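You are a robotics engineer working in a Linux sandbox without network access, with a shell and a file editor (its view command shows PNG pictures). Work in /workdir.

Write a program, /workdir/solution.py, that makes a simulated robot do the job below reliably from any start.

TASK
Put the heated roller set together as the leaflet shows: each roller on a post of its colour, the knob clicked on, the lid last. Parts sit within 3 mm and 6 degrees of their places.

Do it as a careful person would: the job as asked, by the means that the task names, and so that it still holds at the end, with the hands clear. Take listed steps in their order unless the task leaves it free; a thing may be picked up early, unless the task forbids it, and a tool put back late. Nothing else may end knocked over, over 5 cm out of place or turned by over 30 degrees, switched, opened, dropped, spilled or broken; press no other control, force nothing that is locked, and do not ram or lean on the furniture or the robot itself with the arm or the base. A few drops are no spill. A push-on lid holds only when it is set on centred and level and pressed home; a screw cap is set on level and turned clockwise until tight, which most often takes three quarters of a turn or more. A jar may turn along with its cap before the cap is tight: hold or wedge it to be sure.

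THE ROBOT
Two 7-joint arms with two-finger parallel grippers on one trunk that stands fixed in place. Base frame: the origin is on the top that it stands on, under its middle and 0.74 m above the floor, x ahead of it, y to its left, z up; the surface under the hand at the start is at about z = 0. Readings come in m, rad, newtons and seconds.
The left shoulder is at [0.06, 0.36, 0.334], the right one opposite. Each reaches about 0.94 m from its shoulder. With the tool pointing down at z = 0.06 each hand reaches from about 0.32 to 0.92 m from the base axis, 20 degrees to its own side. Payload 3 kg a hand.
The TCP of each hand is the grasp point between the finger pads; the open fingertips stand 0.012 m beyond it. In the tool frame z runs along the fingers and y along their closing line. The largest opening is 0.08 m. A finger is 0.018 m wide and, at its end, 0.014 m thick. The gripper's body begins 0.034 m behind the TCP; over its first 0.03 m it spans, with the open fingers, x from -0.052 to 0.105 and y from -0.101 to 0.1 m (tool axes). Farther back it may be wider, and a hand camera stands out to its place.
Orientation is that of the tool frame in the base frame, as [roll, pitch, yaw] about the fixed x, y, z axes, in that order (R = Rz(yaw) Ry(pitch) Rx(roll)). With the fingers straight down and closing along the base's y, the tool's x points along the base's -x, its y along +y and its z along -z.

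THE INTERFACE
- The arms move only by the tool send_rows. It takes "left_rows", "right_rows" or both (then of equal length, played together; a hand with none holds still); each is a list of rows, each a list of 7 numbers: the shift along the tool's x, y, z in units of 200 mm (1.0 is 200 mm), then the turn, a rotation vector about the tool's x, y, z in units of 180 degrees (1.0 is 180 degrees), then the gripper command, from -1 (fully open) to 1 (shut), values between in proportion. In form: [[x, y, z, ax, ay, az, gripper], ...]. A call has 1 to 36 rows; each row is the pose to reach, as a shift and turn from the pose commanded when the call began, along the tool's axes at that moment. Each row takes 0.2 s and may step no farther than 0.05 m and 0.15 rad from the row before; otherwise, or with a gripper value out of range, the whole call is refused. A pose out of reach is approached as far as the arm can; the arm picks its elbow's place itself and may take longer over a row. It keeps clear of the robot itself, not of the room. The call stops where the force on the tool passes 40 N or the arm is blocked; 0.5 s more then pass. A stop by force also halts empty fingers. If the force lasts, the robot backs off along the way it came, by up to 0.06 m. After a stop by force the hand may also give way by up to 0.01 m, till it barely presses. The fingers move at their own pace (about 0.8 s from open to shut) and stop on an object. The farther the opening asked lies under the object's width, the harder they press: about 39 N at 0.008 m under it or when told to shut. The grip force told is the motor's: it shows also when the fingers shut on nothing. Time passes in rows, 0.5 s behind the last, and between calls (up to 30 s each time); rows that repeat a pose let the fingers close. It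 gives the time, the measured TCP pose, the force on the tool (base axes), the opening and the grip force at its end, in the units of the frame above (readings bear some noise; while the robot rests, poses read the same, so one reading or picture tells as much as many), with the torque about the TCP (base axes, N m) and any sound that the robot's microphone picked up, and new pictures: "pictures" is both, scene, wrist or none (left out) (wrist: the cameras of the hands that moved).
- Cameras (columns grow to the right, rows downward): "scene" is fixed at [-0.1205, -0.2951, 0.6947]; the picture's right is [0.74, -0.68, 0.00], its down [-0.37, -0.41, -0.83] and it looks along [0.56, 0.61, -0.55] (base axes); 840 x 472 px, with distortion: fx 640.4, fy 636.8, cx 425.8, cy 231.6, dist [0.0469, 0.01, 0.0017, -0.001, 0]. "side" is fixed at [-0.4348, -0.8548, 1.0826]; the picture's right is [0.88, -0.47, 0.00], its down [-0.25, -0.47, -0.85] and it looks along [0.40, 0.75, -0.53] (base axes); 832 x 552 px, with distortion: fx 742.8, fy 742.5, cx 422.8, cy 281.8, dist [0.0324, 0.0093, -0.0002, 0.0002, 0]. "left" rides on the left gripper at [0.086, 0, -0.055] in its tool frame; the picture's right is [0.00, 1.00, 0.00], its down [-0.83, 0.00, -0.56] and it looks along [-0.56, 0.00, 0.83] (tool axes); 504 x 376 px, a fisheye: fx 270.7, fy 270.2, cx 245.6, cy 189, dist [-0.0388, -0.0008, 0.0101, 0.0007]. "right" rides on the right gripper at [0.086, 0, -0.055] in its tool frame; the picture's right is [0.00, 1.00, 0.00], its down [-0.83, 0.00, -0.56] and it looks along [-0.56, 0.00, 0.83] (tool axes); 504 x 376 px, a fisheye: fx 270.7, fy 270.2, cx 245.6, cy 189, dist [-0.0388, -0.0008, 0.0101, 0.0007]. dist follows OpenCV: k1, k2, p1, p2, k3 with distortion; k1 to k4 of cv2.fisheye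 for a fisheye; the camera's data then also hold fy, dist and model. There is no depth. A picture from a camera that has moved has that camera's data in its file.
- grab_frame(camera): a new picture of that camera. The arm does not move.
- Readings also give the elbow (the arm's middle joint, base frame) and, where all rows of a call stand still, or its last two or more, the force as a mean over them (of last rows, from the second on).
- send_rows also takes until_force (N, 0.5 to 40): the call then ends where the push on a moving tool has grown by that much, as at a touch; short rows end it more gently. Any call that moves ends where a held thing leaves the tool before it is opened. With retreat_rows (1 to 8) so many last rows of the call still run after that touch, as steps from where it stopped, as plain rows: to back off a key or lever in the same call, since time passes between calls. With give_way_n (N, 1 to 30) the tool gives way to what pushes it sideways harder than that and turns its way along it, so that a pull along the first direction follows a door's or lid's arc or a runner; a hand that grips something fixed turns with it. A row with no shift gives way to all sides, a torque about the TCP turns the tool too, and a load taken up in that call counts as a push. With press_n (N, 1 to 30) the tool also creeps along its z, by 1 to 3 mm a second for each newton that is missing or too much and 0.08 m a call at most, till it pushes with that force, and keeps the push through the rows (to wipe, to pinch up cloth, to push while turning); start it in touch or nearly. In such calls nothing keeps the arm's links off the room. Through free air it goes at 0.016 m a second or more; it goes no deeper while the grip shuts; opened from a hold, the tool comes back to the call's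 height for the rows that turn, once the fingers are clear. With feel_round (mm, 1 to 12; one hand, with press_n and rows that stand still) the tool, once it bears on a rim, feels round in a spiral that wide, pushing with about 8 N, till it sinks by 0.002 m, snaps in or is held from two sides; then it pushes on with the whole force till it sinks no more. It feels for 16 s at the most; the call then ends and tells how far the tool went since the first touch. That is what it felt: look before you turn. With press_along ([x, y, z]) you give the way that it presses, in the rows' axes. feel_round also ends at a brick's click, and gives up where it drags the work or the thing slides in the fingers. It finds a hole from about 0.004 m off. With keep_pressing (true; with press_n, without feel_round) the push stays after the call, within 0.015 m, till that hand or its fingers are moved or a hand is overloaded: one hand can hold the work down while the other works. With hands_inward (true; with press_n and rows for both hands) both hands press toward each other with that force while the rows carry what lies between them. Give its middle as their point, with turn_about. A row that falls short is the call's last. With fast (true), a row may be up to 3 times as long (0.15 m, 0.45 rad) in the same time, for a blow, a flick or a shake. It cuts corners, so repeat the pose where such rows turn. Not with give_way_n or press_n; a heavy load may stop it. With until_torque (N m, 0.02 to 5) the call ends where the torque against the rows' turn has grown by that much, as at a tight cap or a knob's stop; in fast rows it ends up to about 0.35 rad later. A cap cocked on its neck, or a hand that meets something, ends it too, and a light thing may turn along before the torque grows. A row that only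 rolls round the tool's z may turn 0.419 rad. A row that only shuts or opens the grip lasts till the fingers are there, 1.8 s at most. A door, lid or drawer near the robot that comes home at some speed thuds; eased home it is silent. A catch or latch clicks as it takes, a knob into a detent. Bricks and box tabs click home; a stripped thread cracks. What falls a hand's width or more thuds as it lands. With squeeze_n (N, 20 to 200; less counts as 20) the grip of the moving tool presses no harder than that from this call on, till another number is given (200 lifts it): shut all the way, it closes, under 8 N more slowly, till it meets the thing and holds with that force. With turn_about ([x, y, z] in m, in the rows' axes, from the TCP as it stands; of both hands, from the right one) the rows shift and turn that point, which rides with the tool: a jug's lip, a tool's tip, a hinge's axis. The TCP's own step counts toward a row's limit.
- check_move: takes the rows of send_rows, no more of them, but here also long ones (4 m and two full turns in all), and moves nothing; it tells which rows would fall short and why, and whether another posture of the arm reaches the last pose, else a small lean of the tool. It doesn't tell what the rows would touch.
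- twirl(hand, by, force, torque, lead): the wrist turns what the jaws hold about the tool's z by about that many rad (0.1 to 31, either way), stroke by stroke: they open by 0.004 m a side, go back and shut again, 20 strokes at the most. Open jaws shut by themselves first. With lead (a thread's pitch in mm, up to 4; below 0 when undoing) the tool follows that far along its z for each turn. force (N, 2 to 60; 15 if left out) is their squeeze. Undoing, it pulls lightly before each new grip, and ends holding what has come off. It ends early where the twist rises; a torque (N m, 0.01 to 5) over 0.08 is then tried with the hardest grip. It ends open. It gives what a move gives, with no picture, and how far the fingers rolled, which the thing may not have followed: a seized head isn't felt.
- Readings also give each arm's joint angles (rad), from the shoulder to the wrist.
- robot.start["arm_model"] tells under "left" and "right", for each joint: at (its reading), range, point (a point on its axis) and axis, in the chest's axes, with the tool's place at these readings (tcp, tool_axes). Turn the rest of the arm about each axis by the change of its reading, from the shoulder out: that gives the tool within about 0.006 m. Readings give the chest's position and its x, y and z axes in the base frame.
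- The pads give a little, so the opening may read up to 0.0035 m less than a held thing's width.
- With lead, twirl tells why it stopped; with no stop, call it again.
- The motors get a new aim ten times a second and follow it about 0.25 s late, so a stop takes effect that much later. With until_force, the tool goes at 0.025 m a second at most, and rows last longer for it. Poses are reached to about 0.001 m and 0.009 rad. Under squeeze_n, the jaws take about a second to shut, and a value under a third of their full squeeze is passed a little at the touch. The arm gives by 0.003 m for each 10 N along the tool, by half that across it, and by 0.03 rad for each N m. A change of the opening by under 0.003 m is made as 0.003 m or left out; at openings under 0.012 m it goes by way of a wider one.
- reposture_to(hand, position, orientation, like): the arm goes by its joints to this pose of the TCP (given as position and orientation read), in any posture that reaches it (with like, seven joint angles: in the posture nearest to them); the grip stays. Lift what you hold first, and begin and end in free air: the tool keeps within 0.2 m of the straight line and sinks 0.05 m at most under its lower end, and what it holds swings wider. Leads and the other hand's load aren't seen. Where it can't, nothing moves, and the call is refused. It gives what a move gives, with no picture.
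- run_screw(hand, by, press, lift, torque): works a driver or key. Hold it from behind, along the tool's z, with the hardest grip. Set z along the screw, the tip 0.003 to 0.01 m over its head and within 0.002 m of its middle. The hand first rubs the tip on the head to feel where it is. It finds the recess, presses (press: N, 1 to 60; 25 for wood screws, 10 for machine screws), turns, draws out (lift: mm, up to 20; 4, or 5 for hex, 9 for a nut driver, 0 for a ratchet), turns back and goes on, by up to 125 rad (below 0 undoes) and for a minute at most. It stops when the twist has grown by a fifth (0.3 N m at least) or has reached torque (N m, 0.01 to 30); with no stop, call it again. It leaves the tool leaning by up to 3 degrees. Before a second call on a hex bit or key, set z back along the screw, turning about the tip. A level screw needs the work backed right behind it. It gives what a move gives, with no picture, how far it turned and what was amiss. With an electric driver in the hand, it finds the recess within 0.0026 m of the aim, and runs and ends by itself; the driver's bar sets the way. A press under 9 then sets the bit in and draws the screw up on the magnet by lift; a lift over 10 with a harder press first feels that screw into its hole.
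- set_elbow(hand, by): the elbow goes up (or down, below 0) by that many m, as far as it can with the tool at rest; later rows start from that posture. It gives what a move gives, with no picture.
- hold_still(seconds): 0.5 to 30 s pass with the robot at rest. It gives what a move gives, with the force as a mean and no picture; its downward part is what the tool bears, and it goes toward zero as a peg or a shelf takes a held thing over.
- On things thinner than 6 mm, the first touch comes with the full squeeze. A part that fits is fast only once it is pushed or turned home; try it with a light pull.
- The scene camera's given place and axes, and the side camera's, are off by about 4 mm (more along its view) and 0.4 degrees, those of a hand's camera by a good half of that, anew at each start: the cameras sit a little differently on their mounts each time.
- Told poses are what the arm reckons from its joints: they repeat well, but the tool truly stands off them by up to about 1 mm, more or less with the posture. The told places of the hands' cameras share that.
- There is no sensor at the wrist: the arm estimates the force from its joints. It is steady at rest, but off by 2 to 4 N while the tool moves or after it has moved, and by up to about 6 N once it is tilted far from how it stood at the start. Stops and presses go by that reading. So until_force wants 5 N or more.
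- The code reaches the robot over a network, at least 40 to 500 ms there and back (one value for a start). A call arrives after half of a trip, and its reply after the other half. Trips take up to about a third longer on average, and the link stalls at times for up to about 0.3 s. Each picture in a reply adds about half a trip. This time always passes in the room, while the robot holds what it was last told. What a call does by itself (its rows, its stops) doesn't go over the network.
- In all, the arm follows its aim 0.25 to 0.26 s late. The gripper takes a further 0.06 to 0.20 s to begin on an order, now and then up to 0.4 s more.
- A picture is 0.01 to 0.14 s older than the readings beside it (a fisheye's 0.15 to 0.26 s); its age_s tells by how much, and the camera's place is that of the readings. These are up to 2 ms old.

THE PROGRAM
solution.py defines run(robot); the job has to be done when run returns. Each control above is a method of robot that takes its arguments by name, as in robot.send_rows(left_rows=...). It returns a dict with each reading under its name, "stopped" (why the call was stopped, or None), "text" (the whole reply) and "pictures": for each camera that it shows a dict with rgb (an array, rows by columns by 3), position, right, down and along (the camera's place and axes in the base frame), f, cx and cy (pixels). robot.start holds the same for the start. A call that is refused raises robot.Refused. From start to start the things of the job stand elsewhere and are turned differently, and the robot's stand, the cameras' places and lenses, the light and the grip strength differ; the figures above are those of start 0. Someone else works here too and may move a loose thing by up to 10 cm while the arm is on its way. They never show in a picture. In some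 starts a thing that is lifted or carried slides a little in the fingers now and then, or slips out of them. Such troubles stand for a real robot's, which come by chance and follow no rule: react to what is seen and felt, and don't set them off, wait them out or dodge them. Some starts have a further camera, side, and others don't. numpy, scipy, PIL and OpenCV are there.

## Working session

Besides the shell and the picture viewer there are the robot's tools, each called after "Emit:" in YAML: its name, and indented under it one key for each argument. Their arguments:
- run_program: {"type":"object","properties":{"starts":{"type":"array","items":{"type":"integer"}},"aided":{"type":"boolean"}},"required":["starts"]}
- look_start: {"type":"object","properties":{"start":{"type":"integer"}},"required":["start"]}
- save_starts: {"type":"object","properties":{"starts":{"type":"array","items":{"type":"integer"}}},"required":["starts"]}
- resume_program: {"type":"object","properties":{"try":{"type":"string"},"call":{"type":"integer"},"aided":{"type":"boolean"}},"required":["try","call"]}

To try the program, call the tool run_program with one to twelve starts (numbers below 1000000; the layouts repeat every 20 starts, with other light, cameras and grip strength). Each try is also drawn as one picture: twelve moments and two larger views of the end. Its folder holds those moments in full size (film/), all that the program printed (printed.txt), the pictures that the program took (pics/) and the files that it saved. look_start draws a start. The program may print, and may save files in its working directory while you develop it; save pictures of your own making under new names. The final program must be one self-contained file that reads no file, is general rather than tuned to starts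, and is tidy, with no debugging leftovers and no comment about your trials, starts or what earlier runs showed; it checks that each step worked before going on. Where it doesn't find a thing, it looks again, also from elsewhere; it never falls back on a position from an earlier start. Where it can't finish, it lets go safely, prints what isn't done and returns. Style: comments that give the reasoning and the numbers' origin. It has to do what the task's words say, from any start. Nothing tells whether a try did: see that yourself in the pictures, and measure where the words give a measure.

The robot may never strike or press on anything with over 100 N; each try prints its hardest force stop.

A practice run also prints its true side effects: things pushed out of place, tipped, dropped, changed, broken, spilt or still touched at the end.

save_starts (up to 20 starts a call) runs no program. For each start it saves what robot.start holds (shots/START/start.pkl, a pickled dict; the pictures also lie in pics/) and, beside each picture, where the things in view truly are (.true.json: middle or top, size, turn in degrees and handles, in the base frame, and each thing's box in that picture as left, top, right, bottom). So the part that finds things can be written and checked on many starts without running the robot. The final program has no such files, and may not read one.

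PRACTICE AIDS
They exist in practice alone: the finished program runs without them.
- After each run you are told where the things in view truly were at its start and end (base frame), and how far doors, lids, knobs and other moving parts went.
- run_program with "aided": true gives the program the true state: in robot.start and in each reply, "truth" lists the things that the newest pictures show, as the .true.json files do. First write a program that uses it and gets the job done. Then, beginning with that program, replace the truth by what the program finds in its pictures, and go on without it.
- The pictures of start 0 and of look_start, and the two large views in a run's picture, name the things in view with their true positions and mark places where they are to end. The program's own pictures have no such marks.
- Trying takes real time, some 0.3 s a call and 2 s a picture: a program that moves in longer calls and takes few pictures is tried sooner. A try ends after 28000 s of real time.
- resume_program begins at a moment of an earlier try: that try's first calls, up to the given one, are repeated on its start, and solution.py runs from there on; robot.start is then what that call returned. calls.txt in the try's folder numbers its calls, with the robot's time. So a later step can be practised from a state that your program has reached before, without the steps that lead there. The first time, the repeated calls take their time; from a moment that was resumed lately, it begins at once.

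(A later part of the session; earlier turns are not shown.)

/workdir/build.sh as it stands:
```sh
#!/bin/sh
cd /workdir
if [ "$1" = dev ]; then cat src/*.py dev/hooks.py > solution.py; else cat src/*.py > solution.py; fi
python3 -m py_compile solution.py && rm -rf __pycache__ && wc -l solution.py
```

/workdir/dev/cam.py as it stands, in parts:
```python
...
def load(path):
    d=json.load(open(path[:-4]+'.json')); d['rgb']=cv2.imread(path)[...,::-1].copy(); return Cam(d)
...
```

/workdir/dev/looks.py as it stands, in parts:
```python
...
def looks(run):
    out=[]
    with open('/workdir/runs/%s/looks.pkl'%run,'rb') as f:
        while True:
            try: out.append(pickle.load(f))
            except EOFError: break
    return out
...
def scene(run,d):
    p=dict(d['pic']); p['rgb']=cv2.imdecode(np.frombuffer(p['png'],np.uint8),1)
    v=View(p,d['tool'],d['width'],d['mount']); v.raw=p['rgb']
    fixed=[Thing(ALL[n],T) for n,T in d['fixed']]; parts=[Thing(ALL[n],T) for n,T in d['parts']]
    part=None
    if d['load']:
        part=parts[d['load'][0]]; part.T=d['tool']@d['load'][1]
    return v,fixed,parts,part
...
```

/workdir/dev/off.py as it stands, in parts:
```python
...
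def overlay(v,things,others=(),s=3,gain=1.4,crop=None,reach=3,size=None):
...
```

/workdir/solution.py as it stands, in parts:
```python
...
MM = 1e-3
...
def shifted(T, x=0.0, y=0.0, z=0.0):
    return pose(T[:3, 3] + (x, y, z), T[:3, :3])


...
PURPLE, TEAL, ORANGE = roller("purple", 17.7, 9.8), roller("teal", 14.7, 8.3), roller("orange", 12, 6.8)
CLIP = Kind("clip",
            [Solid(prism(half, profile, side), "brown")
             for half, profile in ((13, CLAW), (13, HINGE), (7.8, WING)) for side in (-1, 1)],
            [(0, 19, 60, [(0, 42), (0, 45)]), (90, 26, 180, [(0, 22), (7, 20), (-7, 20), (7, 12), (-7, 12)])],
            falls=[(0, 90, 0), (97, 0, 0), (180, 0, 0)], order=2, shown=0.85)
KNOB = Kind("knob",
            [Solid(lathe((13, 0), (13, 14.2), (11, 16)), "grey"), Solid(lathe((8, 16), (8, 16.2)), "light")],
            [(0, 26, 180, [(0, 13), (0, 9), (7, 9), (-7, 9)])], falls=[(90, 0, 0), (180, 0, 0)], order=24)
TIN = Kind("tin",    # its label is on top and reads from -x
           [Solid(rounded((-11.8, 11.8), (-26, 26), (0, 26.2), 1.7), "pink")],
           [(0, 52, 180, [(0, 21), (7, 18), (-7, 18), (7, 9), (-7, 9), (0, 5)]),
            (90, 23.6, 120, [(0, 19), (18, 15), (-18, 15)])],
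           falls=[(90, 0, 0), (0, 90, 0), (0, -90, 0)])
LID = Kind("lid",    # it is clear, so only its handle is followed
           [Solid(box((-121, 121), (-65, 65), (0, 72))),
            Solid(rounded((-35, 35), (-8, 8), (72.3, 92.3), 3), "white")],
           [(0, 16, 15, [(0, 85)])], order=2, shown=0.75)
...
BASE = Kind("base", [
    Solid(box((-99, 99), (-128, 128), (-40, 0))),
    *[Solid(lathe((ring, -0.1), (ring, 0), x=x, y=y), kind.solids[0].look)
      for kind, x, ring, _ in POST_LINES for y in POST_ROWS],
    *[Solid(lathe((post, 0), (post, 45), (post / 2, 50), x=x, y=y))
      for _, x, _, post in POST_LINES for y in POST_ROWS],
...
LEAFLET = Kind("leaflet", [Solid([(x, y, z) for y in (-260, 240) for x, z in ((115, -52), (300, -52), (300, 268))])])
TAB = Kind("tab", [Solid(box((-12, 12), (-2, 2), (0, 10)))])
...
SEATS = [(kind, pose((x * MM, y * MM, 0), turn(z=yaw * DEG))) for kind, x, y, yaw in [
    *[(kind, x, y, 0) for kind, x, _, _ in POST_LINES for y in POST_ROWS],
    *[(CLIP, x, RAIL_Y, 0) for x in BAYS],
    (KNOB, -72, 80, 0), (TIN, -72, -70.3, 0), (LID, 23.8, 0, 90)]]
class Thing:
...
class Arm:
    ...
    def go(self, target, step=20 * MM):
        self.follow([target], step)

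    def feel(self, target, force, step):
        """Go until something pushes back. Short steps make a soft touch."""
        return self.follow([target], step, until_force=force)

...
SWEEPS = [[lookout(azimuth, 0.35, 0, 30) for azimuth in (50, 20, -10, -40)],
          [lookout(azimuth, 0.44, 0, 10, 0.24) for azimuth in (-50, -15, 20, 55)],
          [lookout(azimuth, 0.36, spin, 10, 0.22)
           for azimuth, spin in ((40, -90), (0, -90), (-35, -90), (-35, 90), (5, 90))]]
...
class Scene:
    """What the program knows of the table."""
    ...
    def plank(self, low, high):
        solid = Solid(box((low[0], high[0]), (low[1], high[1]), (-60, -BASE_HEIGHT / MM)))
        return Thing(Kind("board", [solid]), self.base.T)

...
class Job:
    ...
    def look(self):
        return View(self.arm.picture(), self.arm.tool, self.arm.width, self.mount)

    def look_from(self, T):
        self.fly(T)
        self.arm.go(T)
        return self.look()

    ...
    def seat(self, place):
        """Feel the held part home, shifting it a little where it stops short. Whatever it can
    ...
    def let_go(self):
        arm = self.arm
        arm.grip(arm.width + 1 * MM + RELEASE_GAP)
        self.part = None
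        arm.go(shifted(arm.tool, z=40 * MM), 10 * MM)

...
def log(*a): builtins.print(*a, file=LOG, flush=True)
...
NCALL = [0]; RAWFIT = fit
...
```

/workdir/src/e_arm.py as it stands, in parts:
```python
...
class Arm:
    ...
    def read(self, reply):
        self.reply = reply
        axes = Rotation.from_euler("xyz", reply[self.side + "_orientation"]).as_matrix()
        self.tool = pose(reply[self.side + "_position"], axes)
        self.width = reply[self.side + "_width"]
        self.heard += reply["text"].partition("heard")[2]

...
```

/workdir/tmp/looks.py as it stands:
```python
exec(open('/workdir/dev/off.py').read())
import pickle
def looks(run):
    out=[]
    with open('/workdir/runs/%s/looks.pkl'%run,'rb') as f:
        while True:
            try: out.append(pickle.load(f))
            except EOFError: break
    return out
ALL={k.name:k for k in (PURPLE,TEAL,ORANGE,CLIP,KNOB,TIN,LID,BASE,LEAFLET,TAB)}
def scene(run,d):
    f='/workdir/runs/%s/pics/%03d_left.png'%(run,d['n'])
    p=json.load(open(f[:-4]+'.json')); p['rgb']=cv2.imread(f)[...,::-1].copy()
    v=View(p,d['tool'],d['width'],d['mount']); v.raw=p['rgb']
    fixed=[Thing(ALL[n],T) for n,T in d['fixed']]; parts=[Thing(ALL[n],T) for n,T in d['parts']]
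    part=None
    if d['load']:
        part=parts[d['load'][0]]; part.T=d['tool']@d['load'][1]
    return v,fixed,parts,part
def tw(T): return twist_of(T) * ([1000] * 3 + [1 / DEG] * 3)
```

View /workdir/runs/020_start34/film.png

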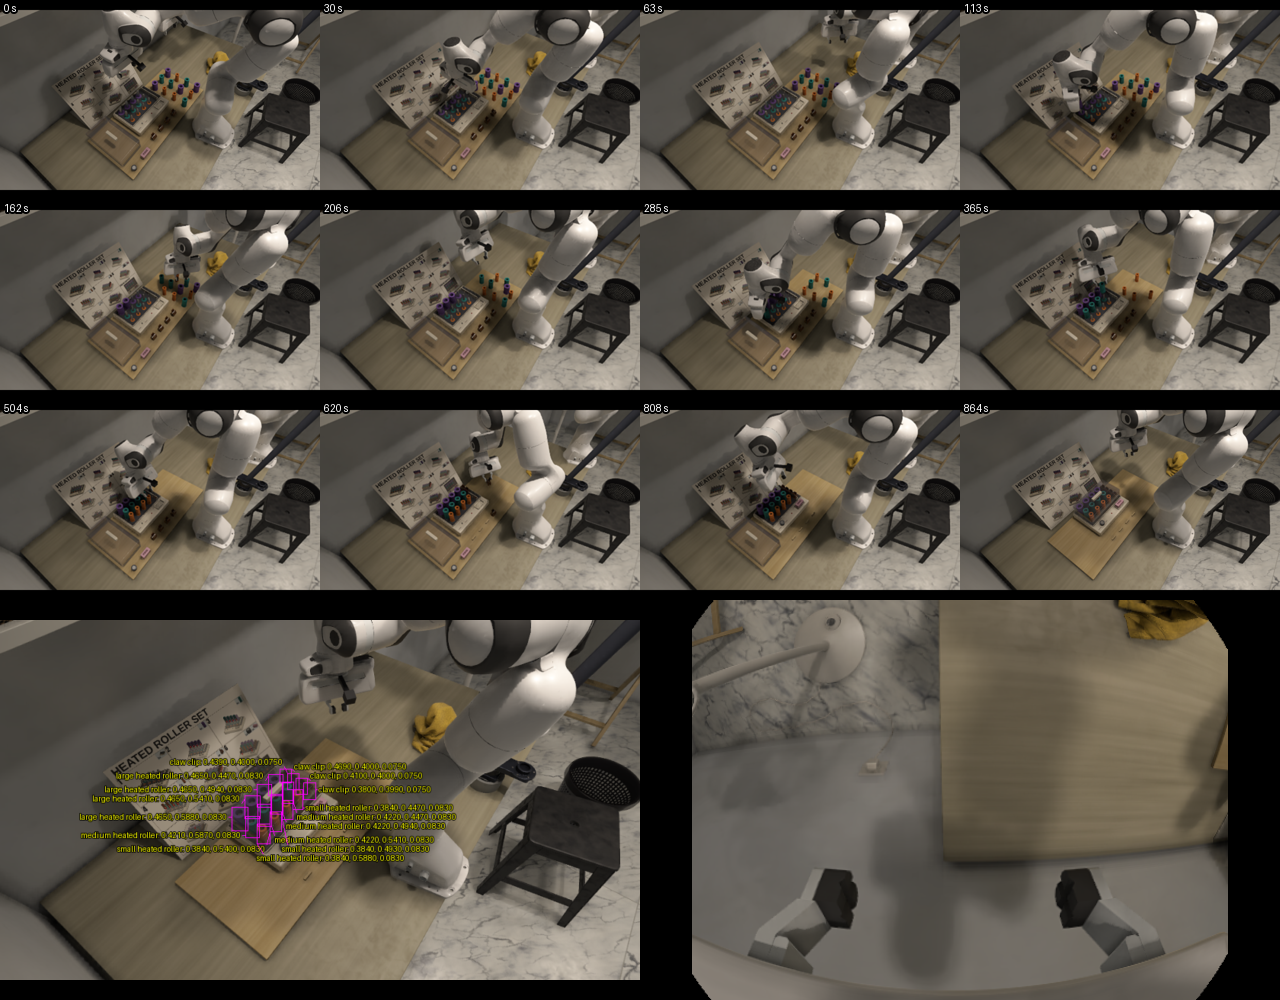

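```bash
cd /workdir; cp solution.py tmp/sol_020.py; tail -qn1 runs/020_*/log.txt; grep -hE "^(PRINT|CHECK|REPOSTURE|STOPPED|PARTS)" runs/020_*/log.txt | cut -c1-200; ls runs/020_start34/film; ls -la runs/020_start34/looks.pkl; awk '/^MOVE.*knob/{p=1} p' runs/020_start34/log.txt | grep -v "part " | cut -c1-190
```

```text
END calls 431 cpu 105 real 943
END calls 428 cpu 169 real 1124
END calls 444 cpu 107 real 973
END calls 446 cpu 119 real 1096
PARTS True 35.6s 11
REPOSTURE [0.202, -0.33, 0.173, 2.576, -0.014, 1.145, -0.246]
PARTS True 1.4s 4
PRINT #431 The set is together.
PARTS True 100.8s 11
PARTS True 1.4s 4
PRINT #428 The set is together.
PARTS True 34.5s 11
PRINT #86 Setback: the purple roller isn't where it was
PARTS True 1.6s 4
PARTS True 1.3s 4
PRINT #444 The set is together.
PARTS False 41.0s 11
PARTS True 7.7s 16
REPOSTURE [0.209, -0.33, 0.164, 2.578, -0.014, 1.147, -0.246]
PARTS True 1.3s 4
PRINT #446 The set is together.
00_0s.png
01_30s.png
02_63s.png
03_113s.png
04_162s.png
05_206s.png
06_285s.png
07_365s.png
08_504s.png
09_620s.png
10_808s.png
11_864s.png
-rw-r--r-- 1 agent agent 25330785 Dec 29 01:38 runs/020_start34/looks.pkl
MOVE #360 knob [221. 765.  22.] yaw -1 lean -15 -> [328. 575.  62.] yaw -30 lean -15 final cost 3.4 w26 tcp [-2.  0. 21.] 1.1s
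  #362 t715 n22 [216.6 765.2 141.5] err [-1.9 -0.2 -1.2] w23.8 F [ 0.9  1.5 -1.4]   
  #363 t716 n2 [218.7 765.5 104.1] err [0.2 0.1 0.2] w36.0 F [ 1.6  0.3 -2.5]   
  #364 t717 n1 [219.1 765.4 103.9] err [ 0.4 -0.1 -0.2] w36.0 F [ 1.3  0.3 -2.3] {'pictures': 'wrist'}  
    fit knob 0.97 89 at [220.4 765.3  13.5] by [-0.2 -0.1 -0.   0.   0.  -0.8]
    fit tin 1.05 88 at [220.7 679.8  13.4] by [ 0.8 -0.4 -0.   0.  -0.  -1.6]
  #365 t718 n1 [219.1 765.4 103.9] err [0.7 0.1 0. ] w36.0 F [ 1.5  0.6 -1.8]   
  #366 t721 n14 [217.7 765.5  34.4] err [-0.7  0.2  0.2] w36.0 F [1.9 1.3 1.2] {'until_force': 8}  
  #367 t722 n1 [217.5 765.5  34.3] err [-0.2  0.  -0.1] w24.8 F [2.2 1.5 1.3]   
  #368 t724 n5 [217.5 764.9 120.9] err [ 0.  -0.6  0.3] w24.8 F [ 1.9  1.9 -1.9]   
  #369 t727 n12 [325.4 576.6 120. ] err [-0.4  0.  -0.6] w24.8 F [ 2.6  2.1 -1. ]   
  #370 t728 n2 [326.5 577.3  91. ] err [ 0.7  0.7 -0.4] w24.8 F [ 1.   1.5 -1.7]   
  #371 t729 n1 [326.1 577.   90.9] err [-0.4 -0.3 -0.1] w24.8 F [ 0.9  1.6 -2.1] {'pictures': 'wrist'}  
    fit knob 0.56 85 at [328.2 576.2  70.6] by [ 0.6  0.3 -0.7 -0.1 -0.4  0. ]
    fit base 1.05 13 at [400.2 495.   53.8] by [-0.1 -0.  -0.   0.   0.  -0. ]
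  #372 t730 n1 [327.  576.1  90.8] err [ 0.8  0.2 -0.1] w24.8 F [ 0.8  0.8 -2.1]   
  #373 t732 n11 [326.1 576.1  75.2] err [-0.1  0.2  6.3] w24.8 F [0.7 0.  3.7] {'until_force': 6} STOP 
  #374 t734 n21 [325.7 576.2  74.3] err [-0.4  0.1 19.1] w24.8 F [-2.   0.6 -2.4] {'until_force': 15} STOP : snap
stopped in row 7 (left hand): the
  #375 t736 n1 [325.4 575.9  74.5] err [-0.3 -0.3  0.2] w30.9 F [ 1.7  1.6 -1.4]   
  #376 t737 n5 [325.8 575.5 114.4] err [ 0.4 -0.4 -0.1] w30.9 F [-0.2  0.1 -0.7]   
  #377 t738 n1 [326.  575.7 114.3] err [ 0.2  0.2 -0.1] w30.9 F [-0.1  0.2 -0.7] {'pictures': 'wrist'}  
    fit knob 0.84 99 at [328.4 575.1  53.6] by [ 0.  -0.  -0.   0.   0.  -0.3]
MOVE #377 tin [220. 680.  27.] yaw 2 lean -10 -> [448.  78.  13.] yaw -60 lean -10 STAGE cost 14.1 w52 tcp [-1.  0. 25.] 3.0s
  #379 t742 n1 [326.2 575.8 129.9] err [0.2 0.1 0.9] w30.9 F [ 1.6  0.7 -0.4]   
  #380 t744 n8 [218.  679.7 129.2] err [-1.2 -0.4  0.2] w30.9 F [ 3.3  0.3 -1.5]   
  #381 t745 n2 [219.7 679.3 103. ] err [ 0.5 -0.8 -0.4] w61.9 F [ 0.8 -1.   0.1]   
  #382 t746 n1 [219.6 679.3 103.1] err [-0.1  0.   0.1] w61.9 F [ 0.7 -1.   0.1] {'pictures': 'wrist'}  
    fit tin 1.05 103 at [220.5 680.1  13.5] by [ 0.6 -0.   0.  -0.  -0.  -2. ]
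  #383 t747 n1 [219.5 680.8 103. ] err [-0.3  0.7 -0.1] w61.9 F [ 2.2 -0.4  1. ]   
  #384 t750 n13 [220.4 680.3  38.6] err [0.6 0.2 0.2] w61.9 F [ 0.9 -0.3  0. ] {'until_force': 8}  
  #385 t752 n1 [220.4 680.3  38.7] err [0.  0.  0.1] w51.3 F [ 1.  -0.4  0. ]   
  #386 t754 n6 [220.6 680.1 155.2] err [ 0.2 -0.2 -0.4] w51.3 F [ 1.7 -0.2 -0.2]   
  #387 t759 n24 [496.5 228.9 154.2] err [ 0.5 -0.2 -1.4] w51.3 F [-0.2  0.5  0.2]   
  #388 t762 n7 [447.2  78.3 156. ] err [-1.1  0.4  0.4] w51.3 F [ 1.3  0.3 -1. ]   
  #389 t764 n7 [449.5  78.5  34.2] err [ 1.2  0.6 -0. ] w51.3 F [ 2.2  0.2 -1.2]   
  #390 t764 n1 [449.4  78.8  34.3] err [-0.1  0.3  0.1] w51.3 F [ 2.1  0.2 -1. ] {'pictures': 'wrist'}  
    fit tin 1.03 134 at [449.6  79.3   9.1] by [-0.2  0.3  0.  -0.   1.3 -0.1]
  #391 t765 n1 [448.2  77.9  34.3] err [ 0.3 -0.1  0. ] w51.3 F [ 3.1  0.  -1. ]   
  #392 t767 n14 [448.2  78.1  26.8] err [ 0.3  0.1 19.6] w51.3 F [ 2.   0.9 -0.1] {'until_force': 6} STOP 
  #393 t768 n1 [448.2  78.1  26.8] err [0. 0. 0.] w57.5 F [2.  1.  0.1]   
  #394 t770 n5 [447.4  78.   66.5] err [-0.8 -0.1 -0.3] w57.5 F [ 0.9 -1.8 -1.6]   
  #395 t771 n1 [447.5  78.   66.3] err [ 0.1  0.  -0.2] w57.5 F [ 0.8 -1.8 -1.6] {'pictures': 'wrist'}  
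    fit tin 0.98 118 at [448.3  77.7   1.4] by [-0.3 -0.3 -0.1  0.  -0.  -0.1]
MOVE #395 tin [449.  78.  15.] yaw -60 lean 10 -> [328. 425.  67.] yaw -0 lean 10 final cost 5.6 w52 tcp [ 1.  0. 29.] 1.0s
  #397 t773 n4 [447.3  78.2 129.6] err [-0.2  0.2  1. ] w57.5 F [ 2.4 -0.5 -0.8]   
  #398 t775 n4 [449.1  76.5 128.8] err [-0.2 -0.3  0.2] w57.5 F [ 0.8 -1.  -0.2]   
  #399 t776 n2 [449.4  76.8 103. ] err [ 0.1 -0.  -0.4] w62.6 F [ 2.4 -0.4  0.1]   
  #400 t777 n1 [449.1  76.8 103.1] err [-0.3  0.   0.1] w62.6 F [ 2.3 -0.3 -0.2] {'pictures': 'wrist'}  
    fit tin 1.00 88 at [448.8  77.5   1.6] by [ 0.3 -0.6  0.   0.   0.  -0.7]
  #401 t778 n1 [449.7  75.8 102.9] err [ 0.1 -0.4 -0.2] w62.6 F [ 1.4 -0.9 -0.2]   
  #402 t781 n15 [450.2  76.5  30.1] err [ 0.6  0.3 -0.4] w62.6 F [ 1.9  0.9 -0.1] {'until_force': 8}  
  #403 t783 n1 [450.1  76.5  30.1] err [-0.1  0.   0. ] w51.3 F [ 2.2  0.8 -0.5]   
  #404 t785 n6 [449.2  77.1 143.9] err [-0.9  0.6  0.3] w51.3 F [ 1.5 -1.3 -0.8]   
  #405 t789 n18 [330.3 424.4 143.3] err [ 0.7 -0.4 -0.3] w51.3 F [ 1.6 -0.9 -1.1]   
  #406 t790 n3 [330.2 425.1  98.6] err [ 0.6  0.3 -0.6] w51.3 F [ 1.7 -1.6  0.8]   
  #407 t791 n1 [330.1 425.1  98.8] err [-0.1  0.   0.2] w51.3 F [ 1.7 -1.5  0.6] {'pictures': 'wrist'}  
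    fit tin 0.98 115 at [327.9 425.4  71. ] by [ 0.5  0.2 -0.6 -0.1  1.   0.2]
    fit base 0.99 16 at [400.1 494.6  53.7] by [-0.2 -0.4 -0.  -0.   0.   0. ]
  #408 t792 n1 [329.6 423.8  98.8] err [-0.3 -0.3  0. ] w51.3 F [ 1.5 -1.4  1. ]   
  #409 t795 n12 [330.1 424.3  82.4] err [0.2 0.2 5.9] w51.3 F [ 1.5 -1.  -0.5] {'until_force': 6} STOP 
  #410 t796 n1 [330.1 424.3  82.3] err [ 0.   0.  -0.1] w57.1 F [ 1.4 -1.1 -0.8]   
  #411 t797 n4 [329.4 424.1 122.3] err [-0.7 -0.2  0. ] w57.1 F [ 1.3 -0.5 -0.9]   
  #412 t798 n1 [329.4 424.1 122.1] err [ 0.   0.  -0.2] w57.1 F [ 1.2 -0.5 -0.9] {'pictures': 'wrist'}  
    fit tin 1.04 73 at [329.1 424.3  53.6] by [ 0.8 -0.5 -0.   0.  -0.   0.2]
  #413 t799 n1 [329.5 424.3 129.6] err [ 0.1  0.2 -0.3] w57.1 F [ 0.8  0.4 -0.8]   
  #414 t803 n14 [285.6 628.4 260.5] err [0.6 0.3 0.5] w57.1 F [ 2.3 -2.5  0.2]   
  #415 t804 n1 [284.4 627.9 259.7] err [-0.6 -0.2 -0.3] w57.1 F [ 1.9 -2.5  0.2]   
  #416 t804 n1 [284.4 627.9 259.7] err [0. 0. 0.] w57.1 F [ 1.9 -2.4  0.2] {'pictures': 'wrist'}  
  #417 t808 n12 [390.1 480.  259.7] err [ 1.2  0.3 -0.3] w57.1 F [ 1.6 -0.7 -0.1]   
  #418 t808 n1 [389.4 479.9 259.7] err [ 0.5  0.2 -0.3] w57.1 F [ 1.1 -1.4  0.2]   
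  #419 t809 n1 [389.4 479.9 259.7] err [0. 0. 0.] w57.1 F [ 1.1 -1.4  0.2] {'pictures': 'wrist'}  
  #420 t812 n12 [404.2 298.9 260.8] err [-0.5 -0.3  0.8] w57.1 F [ 1.5 -2.1  0. ]   
  #421 t813 n1 [404.3 299.3 260.7] err [-0.4  0.1  0.7] w57.1 F [ 1.8 -2.6  0.1]   
  #422 t814 n1 [404.4 299.3 260.7] err [0.1 0.  0. ] w57.1 F [ 1.8 -2.6  0.1] {'pictures': 'wrist'}  
  #423 t817 n12 [328.9 134.8 259.6] err [ 0.8 -0.2 -0.4] w57.1 F [ 2.   0.2 -0.2]   
  #424 t818 n1 [328.4 135.8 259.2] err [ 0.3  0.8 -0.8] w57.1 F [ 2.1 -0.3 -0.1]   
  #425 t819 n1 [328.5 135.7 259.3] err [ 0.1 -0.1  0.1] w57.1 F [ 2.1 -0.3 -0.1] {'pictures': 'wrist'}  
PARTS True 1.3s 4
MOVE #425 lid [385. 728.  60.] yaw 1 lean -0 -> [424. 495. 100.] yaw 90 lean -0 final cost 0.8 w16 tcp [ 0.  0. 89.] 0.9s
  #427 t827 n24 [421.6 675.2 154.8] err [ 0.5 -0.   1.3] w57.1 F [1.4 0.2 1.6]   
  #428 t828 n3 [385.4 727.3 144.3] err [-0.1 -0.4  0.4] w57.1 F [ 2.2  0.8 -0.4]   
  #429 t830 n1 [386.  727.7 137.5] err [ 0.5 -0.  -0.2] w26.2 F [-0.4  1.7  0.7]   
  #430 t831 n1 [385.9 727.6 137.4] err [-0.1 -0.1 -0.1] w26.2 F [-0.4  1.4  0.6] {'pictures': 'wrist'}  
    fit lid 1.03 110 at [385.5 727.2  13.8] by [ 0.  -0.6  0.   0.  -0.  -1.6]
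  #431 t832 n1 [384.7 727.1 137.3] err [-0.8 -0.1 -0.1] w26.2 F [-0.3  0.2  0. ]   
  #432 t834 n7 [386.2 727.8 102.7] err [ 0.7  0.6 -0.1] w26.2 F [ 1.2 -0.4  0.6] {'until_force': 8}  
  #433 t835 n1 [386.2 727.8 102.6] err [ 0.   0.  -0.1] w16.0 F [ 2.  -1.3  0.6]   
  #434 t837 n6 [385.1 727.1 219.7] err [-1.1 -0.7  0.6] w16.0 F [ 3.1 -1.5 -3.8]   
  #435 t842 n22 [424.1 495.8 218.4] err [ 0.1  0.  -0.7] w16.0 F [ 2.2  0.3 -2.3]   
  #436 t843 n1 [424.2 495.8 214.3] err [0.2 0.  0.2] w16.0 F [ 1.4  0.3 -1. ]   
  #437 t844 n1 [424.1 495.8 214.4] err [-0.1  0.   0.1] w16.0 F [ 1.4  0.3 -1. ] {'pictures': 'wrist'}  
    fit lid 1.08 78 at [424.  495.5 126. ] by [-0.3  0.2 -0.4  0.   0.   0. ]
  #438 t845 n1 [424.1 495.8 214.4] err [-0.1  0.4  0. ] w16.0 F [ 1.4  0.3 -1. ]   
  #439 t853 n36 [424.1 495.5 143. ] err [-0.1  0.  -0.2] w16.0 F [ 0.6 -1.1 -2.1] {'until_force': 6}  
  #440 t854 n3 [424.5 495.2 142.5] err [ 0.3 -0.2  5.3] w16.0 F [ 0.3  0.1 -2.9] {'until_force': 6} STOP 
  #441 t855 n1 [424.6 495.3 142.5] err [0.1 0.1 0. ] w21.8 F [ 1.   0.1 -0.3]   
  #442 t857 n5 [424.5 495.2 182.5] err [-0.1 -0.1  0. ] w21.8 F [-0.1  0.7  1.5]   
  #443 t858 n1 [424.5 495.2 182.5] err [0. 0. 0.] w21.8 F [-0.1  0.7  1.5] {'pictures': 'wrist'}  
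    fit lid 1.09 108 at [424.6 494.5  53.8] by [ 0.5 -0.5  0.  -0.   0.   0. ]
  #444 t864 n24 [398.4 236.2 259.3] err [ 0.1 -0.7 -0.7] w21.8 F [ 1.1 -0.1  0.9]   
PRINT #444 The set is together.
END calls 444 cpu 107 real 973
```

```bash
cd /workdir && cat > tmp/t_end.py <<'E'
exec(open('/workdir/dev/looks.py').read())
rows=[]
for run in sys.argv[1:]:
    D=looks(run); ims=[]
    surv=[d for d in D if d['stage']=='survey'][-4:]
    for d,c in [(surv[1],[.36,.495,.07]),(surv[2],[.36,.495,.07]),(D[-1],[.40,.495,.08])]:
        v,fixed,parts,held=scene(run,d)
        ims.append(overlay(v,[],s=2,crop=c,size=230,gain=1.5))
    rows.append(np.hstack(ims))
cv2.imwrite('tmp/a.png',np.vstack(rows))
E
python3 tmp/t_end.py 020_start32 020_start35; awk '/^PARTS/{n++} n==1' runs/020_start33/log.txt | grep -E "part (clip|knob|tin|lid)"; awk '/^PARTS/{n++} n<=2' runs/020_start35/log.txt | grep -E "PARTS|part (clip|knob|tin|lid)"; for s in 32 33 34 35; do tac runs/020_start$s/log.txt | awk '/^PARTS/{exit} 1' | grep " part " | awk '{printf "%s/%s ", $(NF-2), $(NF-1)}'; echo; done
```

```text
    part tin [219.1 679.6  24.5] tilt 0 yaw 1 0.94 249 loose
    part lid [384.8 727.2  57.5] tilt 0 yaw 0 0.88 231 loose
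    part clip [240.3 589.4  35.1] tilt 0 yaw -91 0.94 250 loose
    part clip [240.  409.7  35.3] tilt 0 yaw -88 0.88 314 loose
    part clip [240.2 529.6  35.2] tilt 0 yaw 91 0.90 262 loose
    part clip [240.2 469.4  34.4] tilt 3 yaw 91 0.93 286 loose
    part knob [219.7 764.9  19.4] tilt 0 yaw -4 0.95 116 loose
PARTS False 41.0s 11
    part tin [219.6 679.9  25.7] tilt 0 yaw 2 0.82 259 loose
    part clip [240.7 409.9  36.2] tilt 0 yaw -89 0.93 305 loose
    part clip [240.9 529.8  36.2] tilt 0 yaw 91 0.92 267 loose
    part clip [240.7 589.7  36.2] tilt 0 yaw -91 0.90 246 loose
    part clip [241.  469.7  36.2] tilt 0 yaw 91 0.85 286 loose
    part knob [220.6 764.9  20.7] tilt 0 yaw -2 0.94 122 loose
PARTS True 7.7s 16
    part tin [219.5 680.1  25.7] tilt 0 yaw 2 0.80 293 loose
    part clip [240.7 409.9  36. ] tilt 0 yaw -90 0.95 518 loose
    part clip [241.  529.9  36.1] tilt 0 yaw 91 0.91 348 loose
    part clip [240.6 589.8  36.1] tilt 0 yaw -90 0.88 293 loose
    part clip [240.9 469.8  36. ] tilt 0 yaw 91 0.91 457 loose
    part knob [220.6 764.9  20.7] tilt 0 yaw -2 0.94 113 loose
    part lid [385.3 726.9  58.9] tilt 0 yaw 0 0.98 278 loose
0.99/138 0.89/66 0.93/89 0.93/82 0.79/120 1.04/55 0.83/140 0.98/145 1.05/117 1.03/84 1.04/117 1.04/119 1.04/124 1.00/163 1.04/69 1.05/127 1.02/147 1.05/140 0.95/104 
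1.01/139 0.95/90 1.00/86 0.85/121 0.94/65 0.92/55 0.87/140 1.04/143 1.03/84 1.04/119 1.05/118 1.02/123 1.04/125 1.03/163 1.05/68 1.02/133 1.05/139 1.03/150 1.02/104 
1.02/147 1.00/137 0.99/83 0.84/124 0.90/72 0.93/89 1.06/53 0.92/142 0.99/146 1.03/118 1.03/86 1.04/116 1.04/119 1.04/125 1.02/164 1.04/69 1.03/89 1.05/138 1.04/134 
0.97/51 0.99/135 0.90/88 1.00/72 0.99/83 0.81/122 0.85/141 1.02/147 1.05/121 0.99/88 1.04/116 1.02/123 1.05/125 1.04/166 1.02/69 1.04/131 1.05/141 1.03/150 1.03/93 
```

View /workdir/tmp/a.png

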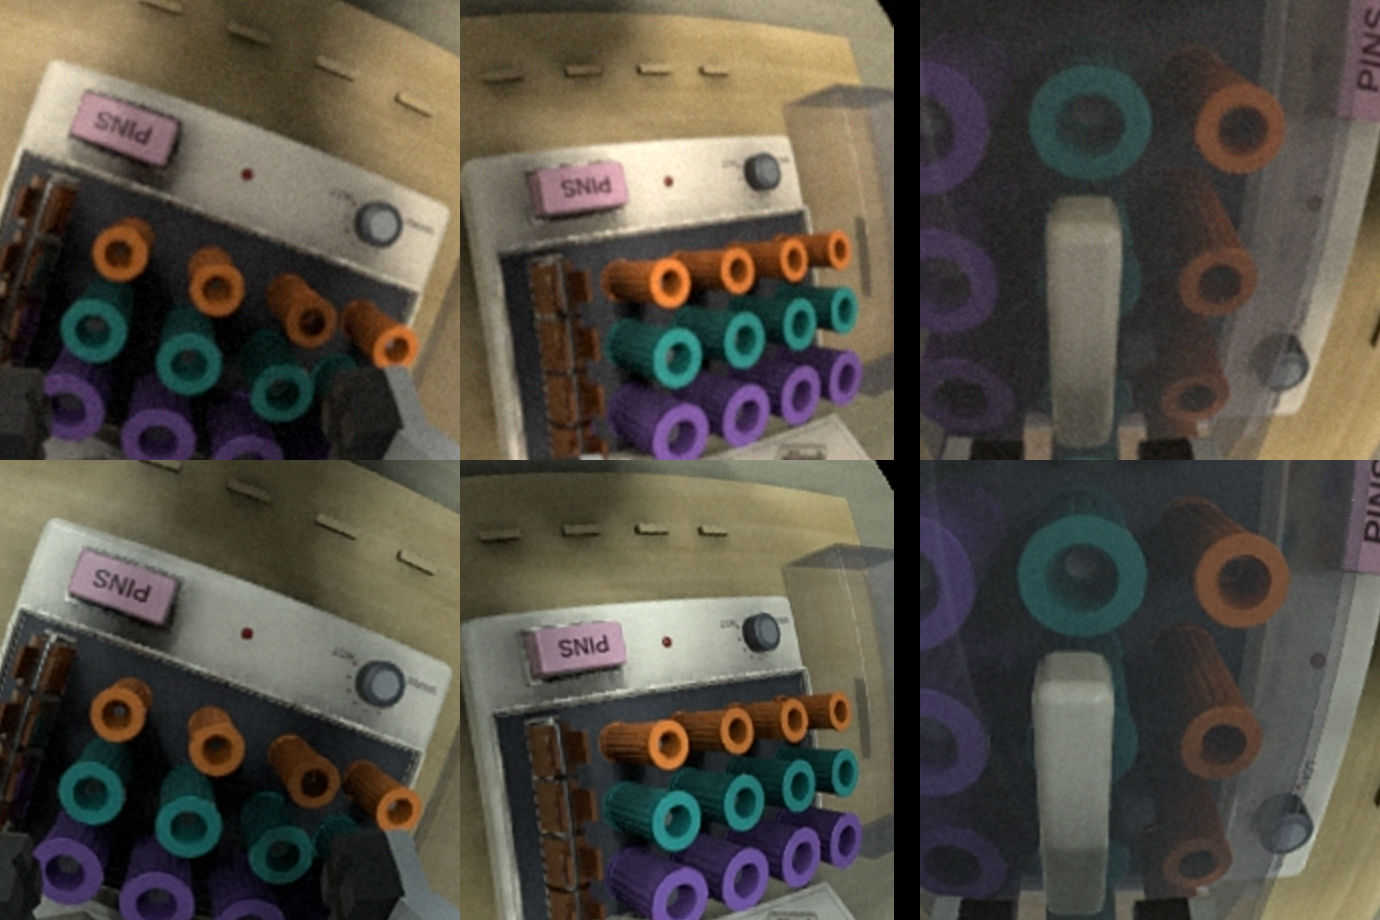

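```bash
cd /workdir && cat > dev/resume.py <<'E'

ALL = {k.name: k for k in (PURPLE, TEAL, ORANGE, CLIP, KNOB, TIN, LID, BASE, LEAFLET, TAB)}
def restore(job, run, call):
    with open('/workdir/runs/%s/looks.pkl' % run, 'rb') as f:
        while True:
            d = pickle.load(f)
            if d['n'] == call: break
    fixed = [Thing(ALL[n], T) for n, T in d['fixed']]
    sc = job.scene = Scene(fixed[0]); sc.fixed = fixed; sc.parts = [Thing(ALL[n], T) for n, T in d['parts']]
    sc.spots = d['spots']; sc.board = sc.plank(d['board'].min(0) / MM, d['board'].max(0) / MM); sc.clicked = d['clicked']
    job.mount = d['mount']; job.arm.opening = job.arm.width; NCALL[0] = call
    if d['load']:
        job.part, job.held = sc.parts[d['load'][0]], d['load'][1]; job.arm.opening = 0; job.arm.holding = job.arm.width; job.origin = job.part.T
E
./build.sh dev && cat dev/resume.py >> solution.py && cat >> solution.py <<'E'
def _work(self):
    restore(self,'020_start34',437)
    arm=self.arm
    self.seat(self.scene.base.T@SEATS[-1][1])
    for force,step in ((15,1),(25,1),(34,1),(40,1.5)):
        arm.feel(shifted(arm.tool, z=-20 * MM), force, step * MM); log(arm.reply['text'][-420:])
    arm.go(shifted(arm.tool,z=3*MM),1*MM); arm.go(shifted(arm.tool,z=3*MM),1*MM);arm.go(shifted(arm.tool,z=10*MM),2*MM)
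    self.look()
    self.seat(self.scene.base.T@SEATS[-1][1])
    # sideways play of the lid, and whether the base moves
    T=arm.tool
    for d in ((1,0),(-1,0),(0,1),(0,-1)):
        arm.feel(shifted(T,*np.multiply(d,12*MM),1.5*MM),8,1*MM); arm.go(shifted(T,z=1.5*MM),2*MM)
    self.let_go()
    v=self.look_from(SWEEPS[0][1]); b=Thing(BASE,self.scene.base.T)
Job.work = _work
E
```

```text
1336 solution.py
```

Emit:
resume_program:
  try: "020_start34"
  call: 437

```text
start 34: the program ran to its end; ended at 908 s after 32 calls; force stops 1, the hardest at 46 N; side effects: none; picture: runs/021_start34/film.png
truly, at the start (base frame, m): large heated roller middle [0.225, 0.182, 0.043], turned -90.0 degrees; large heated roller middle [0.297, 0.251, 0.043], turned -90.0 degrees; large heated roller middle [0.441, 0.32, 0.043], turned -90.0 degrees; large heated roller middle [0.441, 0.182, 0.043], turned -90.0 degrees; medium heated roller middle [0.225, 0.32, 0.043], turned -90.0 degrees; medium heated roller middle [0.297, 0.182, 0.043], turned -90.0 degrees; medium heated roller middle [0.369, 0.251, 0.043], turned -90.0 degrees; medium heated roller middle [0.441, 0.251, 0.043], turned -90.0 degrees; small heated roller middle [0.225, 0.251, 0.043], turned -90.0 degrees; small heated roller middle [0.297, 0.32, 0.043], turned -90.0 degrees; small heated roller middle [0.369, 0.32, 0.043], turned -90.0 degrees; small heated roller middle [0.369, 0.182, 0.043], turned -90.0 degrees; claw clip middle [0.24, 0.59, 0.035], turned -90.0 degrees; claw clip middle [0.24, 0.53, 0.035], turned -90.0 degrees; claw clip middle [0.24, 0.47, 0.035], turned -90.0 degrees; claw clip middle [0.24, 0.41, 0.035], turned -90.0 degrees
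truly, at the end (base frame, m): large heated roller middle [0.465, 0.447, 0.083], turned -82.0 degrees; large heated roller middle [0.465, 0.494, 0.083], turned -90.0 degrees; large heated roller middle [0.465, 0.541, 0.083], turned -30.0 degrees; large heated roller middle [0.465, 0.588, 0.083], turned -8.0 degrees; medium heated roller middle [0.422, 0.447, 0.083], turned -81.0 degrees; medium heated roller middle [0.422, 0.494, 0.083], turned -4.0 degrees; medium heated roller middle [0.422, 0.541, 0.083], turned -8.0 degrees; medium heated roller middle [0.422, 0.587, 0.083], turned -23.0 degrees; small heated roller middle [0.384, 0.447, 0.083], turned -50.0 degrees; small heated roller middle [0.384, 0.493, 0.083], turned -64.0 degrees; small heated roller middle [0.384, 0.54, 0.083], turned -59.0 degrees; small heated roller middle [0.384, 0.588, 0.083], turned -27.0 degrees; claw clip middle [0.469, 0.4, 0.075], turned 179.0 degrees; claw clip middle [0.439, 0.4, 0.075], turned -180.0 degrees; claw clip middle [0.41, 0.4, 0.075], turned -180.0 degrees; claw clip middle [0.38, 0.399, 0.075], turned 180.0 degrees
The set is together.
```

```bash
cd /workdir; cut -c1-200 runs/021_start34/log.txt | grep -v "^left\|^right\|^chest\|^clock"
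```

```text
  #438 t845 n1 [424.2 495.8 214.3] err [0.2 0.  0.2] w16.0 F [ 1.4  0.3 -1. ]   
  #439 t846 n1 [424.2 495.8 214.3] err [0. 0. 0.] w16.0 F [ 1.4  0.3 -1. ] {'pictures': 'wrist'}  
    fit lid 1.08 78 at [424.1 495.6 125.8] by [-0.4  0.3 -0.3  0.   0.  -0. ]
  #440 t847 n1 [424.1 495.8 213.4] err [-0.1  0.4 -0.9] w16.0 F [ 1.9 -0.1 -0.3]   
  #441 t854 n36 [423.6 495.7 143.7] err [-0.6  0.3  0.5] w16.0 F [ 0.1  1.2 -3.8] {'until_force': 6}  
  #442 t856 n4 [424.3 495.5 142.6] err [0.1 0.1 5.2] w16.0 F [ 1.5  1.6 -0.8] {'until_force': 6} STOP 
  #443 t858 n21 [424.3 495.4 142.6] err [ 0.  -0.1 20. ] w16.0 F [ 1.   1.4 -1.1] {'until_force': 15} STOP 
[-0.572, -0.634, 0.426, 2.627, 0.276, 1.119, -0.344]
stopped in row 7 (left hand): the force on the tool changed by as much as was asked; the commanded pose now lies on the row's line, as far along as the tool got
  #444 t861 n21 [424.3 495.4 142.4] err [ 0.   0.  19.8] w16.0 F [1.6 1.6 0.1] {'until_force': 25} STOP 
-0.572, -0.634, 0.426, 2.627, 0.276, 1.119, -0.344]
stopped in row 12 (left hand): the force on the tool changed by as much as was asked; the commanded pose now lies on the row's line, as far along as the tool got
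  #445 t864 n21 [424.1 495.3 142.1] err [-0.2 -0.1 19.7] w16.0 F [ 0.8  1.1 -0.7] {'until_force': 34} STOP 
-0.572, -0.634, 0.426, 2.627, 0.276, 1.119, -0.344]
stopped in row 14 (left hand): the force on the tool changed by as much as was asked; the commanded pose now lies on the row's line, as far along as the tool got
  #446 t868 n14 [424.8 495.7 139.2] err [ 0.7  0.4 17.1] w16.0 F [ 0.6 -0.3 -0.1] {'until_force': 40} STOP 
 1.119, -0.344]
stops so far: 1, the hardest at 46 N
stopped in row 14 (left hand): the force on the tool passed its limit at 46 N (the readings are from after the stop); the commanded pose is now the measured one
  #447 t869 n4 [425.1 496.1 141.7] err [ 0.3  0.4 -0.5] w16.0 F [ 1.2  0.2 -2.8]   
  #448 t871 n4 [425.  496.1 144.8] err [-0.1  0.   0.1] w16.0 F [ 1.1  0.6 -2.3]   
  #449 t872 n6 [424.4 496.1 154.3] err [-0.6  0.  -0.5] w16.0 F [ 1.6  0.4 -3.7]   
  #450 t873 n1 [424.3 496.1 154.2] err [-0.1  0.  -0.1] w16.0 F [ 1.6  0.4 -3.8] {'pictures': 'wrist'}  
  #451 t875 n3 [424.2 495.1 213.9] err [-0.  -0.3  0.1] w16.0 F [ 1.1  0.1 -1.5]   
  #452 t875 n1 [424.3 495.1 214.1] err [0.1 0.  0.2] w16.0 F [ 1.1  0.  -1.6] {'pictures': 'wrist'}  
    fit lid 1.17 73 at [423.9 494.6 129.1] by [ 0.2  0.  -3.6  0.   0.   0. ]
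  #453 t876 n1 [424.9 496.  214.6] err [0.6 0.4 0.5] w16.0 F [ 0.6  0.5 -1.5]   
  #454 t884 n36 [424.2 495.1 143.7] err [-0.1 -0.5  0.1] w16.0 F [ 0.7  0.6 -1.5] {'until_force': 6}  
  #455 t886 n5 [424.7 495.6 139.1] err [0.4 0.  5.3] w16.0 F [ 1.2 -0.4 -0.1] {'until_force': 6} STOP 
  #456 t887 n13 [425.4 495.5 139.7] err [-11.3  -0.1  -0.9] w16.0 F [-0.5  0.8 -0.6] {'until_force': 8} STOP 
  #457 t888 n1 [424.9 495.9 140.1] err [ 0.2  0.3 -0.5] w16.0 F [ 1.8  0.  -1.9]   
  #458 t890 n13 [422.  495.9 140.9] err [9.3 0.3 0.3] w16.0 F [ 3.7  0.3 -1.2] {'until_force': 8} STOP 
  #459 t891 n2 [424.9 495.6 140.5] err [ 0.2 -0.  -0.1] w16.0 F [3.  0.7 1.1]   
  #460 t893 n13 [424.1 497.2 140.4] err [ -0.6 -10.4  -0.2] w16.0 F [ 1.8 -1.5  0.3] {'until_force': 8} STOP 
  #461 t894 n1 [424.7 495.8 140.4] err [ 0.   0.2 -0.2] w16.0 F [ 2.8 -1.  -1.1]   
  #462 t896 n13 [424.8 494.4 140.9] err [ 0.1 10.8  0.3] w16.0 F [ 1.3  2.6 -1.1] {'until_force': 8} STOP 
  #463 t897 n1 [424.6 495.2 139.5] err [-0.1 -0.4 -1.1] w16.0 F [ 0.2  0.3 -1.2]   
  #464 t898 n1 [424.7 495.2 139.5] err [0.1 0.  0. ] w21.8 F [ 0.8 -1.7 -0.2]   
  #465 t899 n5 [424.3 495.1 179.1] err [-0.4 -0.1 -0.4] w21.8 F [ 2.  -0.5 -1.3]   
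  #466 t903 n14 [389.7 479.6 260.7] err [ 0.8 -0.1  0.7] w21.8 F [ 0.2 -2.5  1.3]   
  #467 t904 n1 [388.3 479.8 259.5] err [-0.6  0.1 -0.5] w21.8 F [ 0.6 -2.3  0.5]   
  #468 t905 n1 [388.3 479.8 259.6] err [0.  0.  0.1] w21.8 F [ 0.5 -2.3  0.5] {'pictures': 'wrist'}  
  #469 t908 n14 [398.6 237.5 260.8] err [0.3 0.6 0.8] w21.8 F [ 0.  -0.9  0.7]   
PRINT #469 The set is together.
END calls 469 cpu 1 real 158
```

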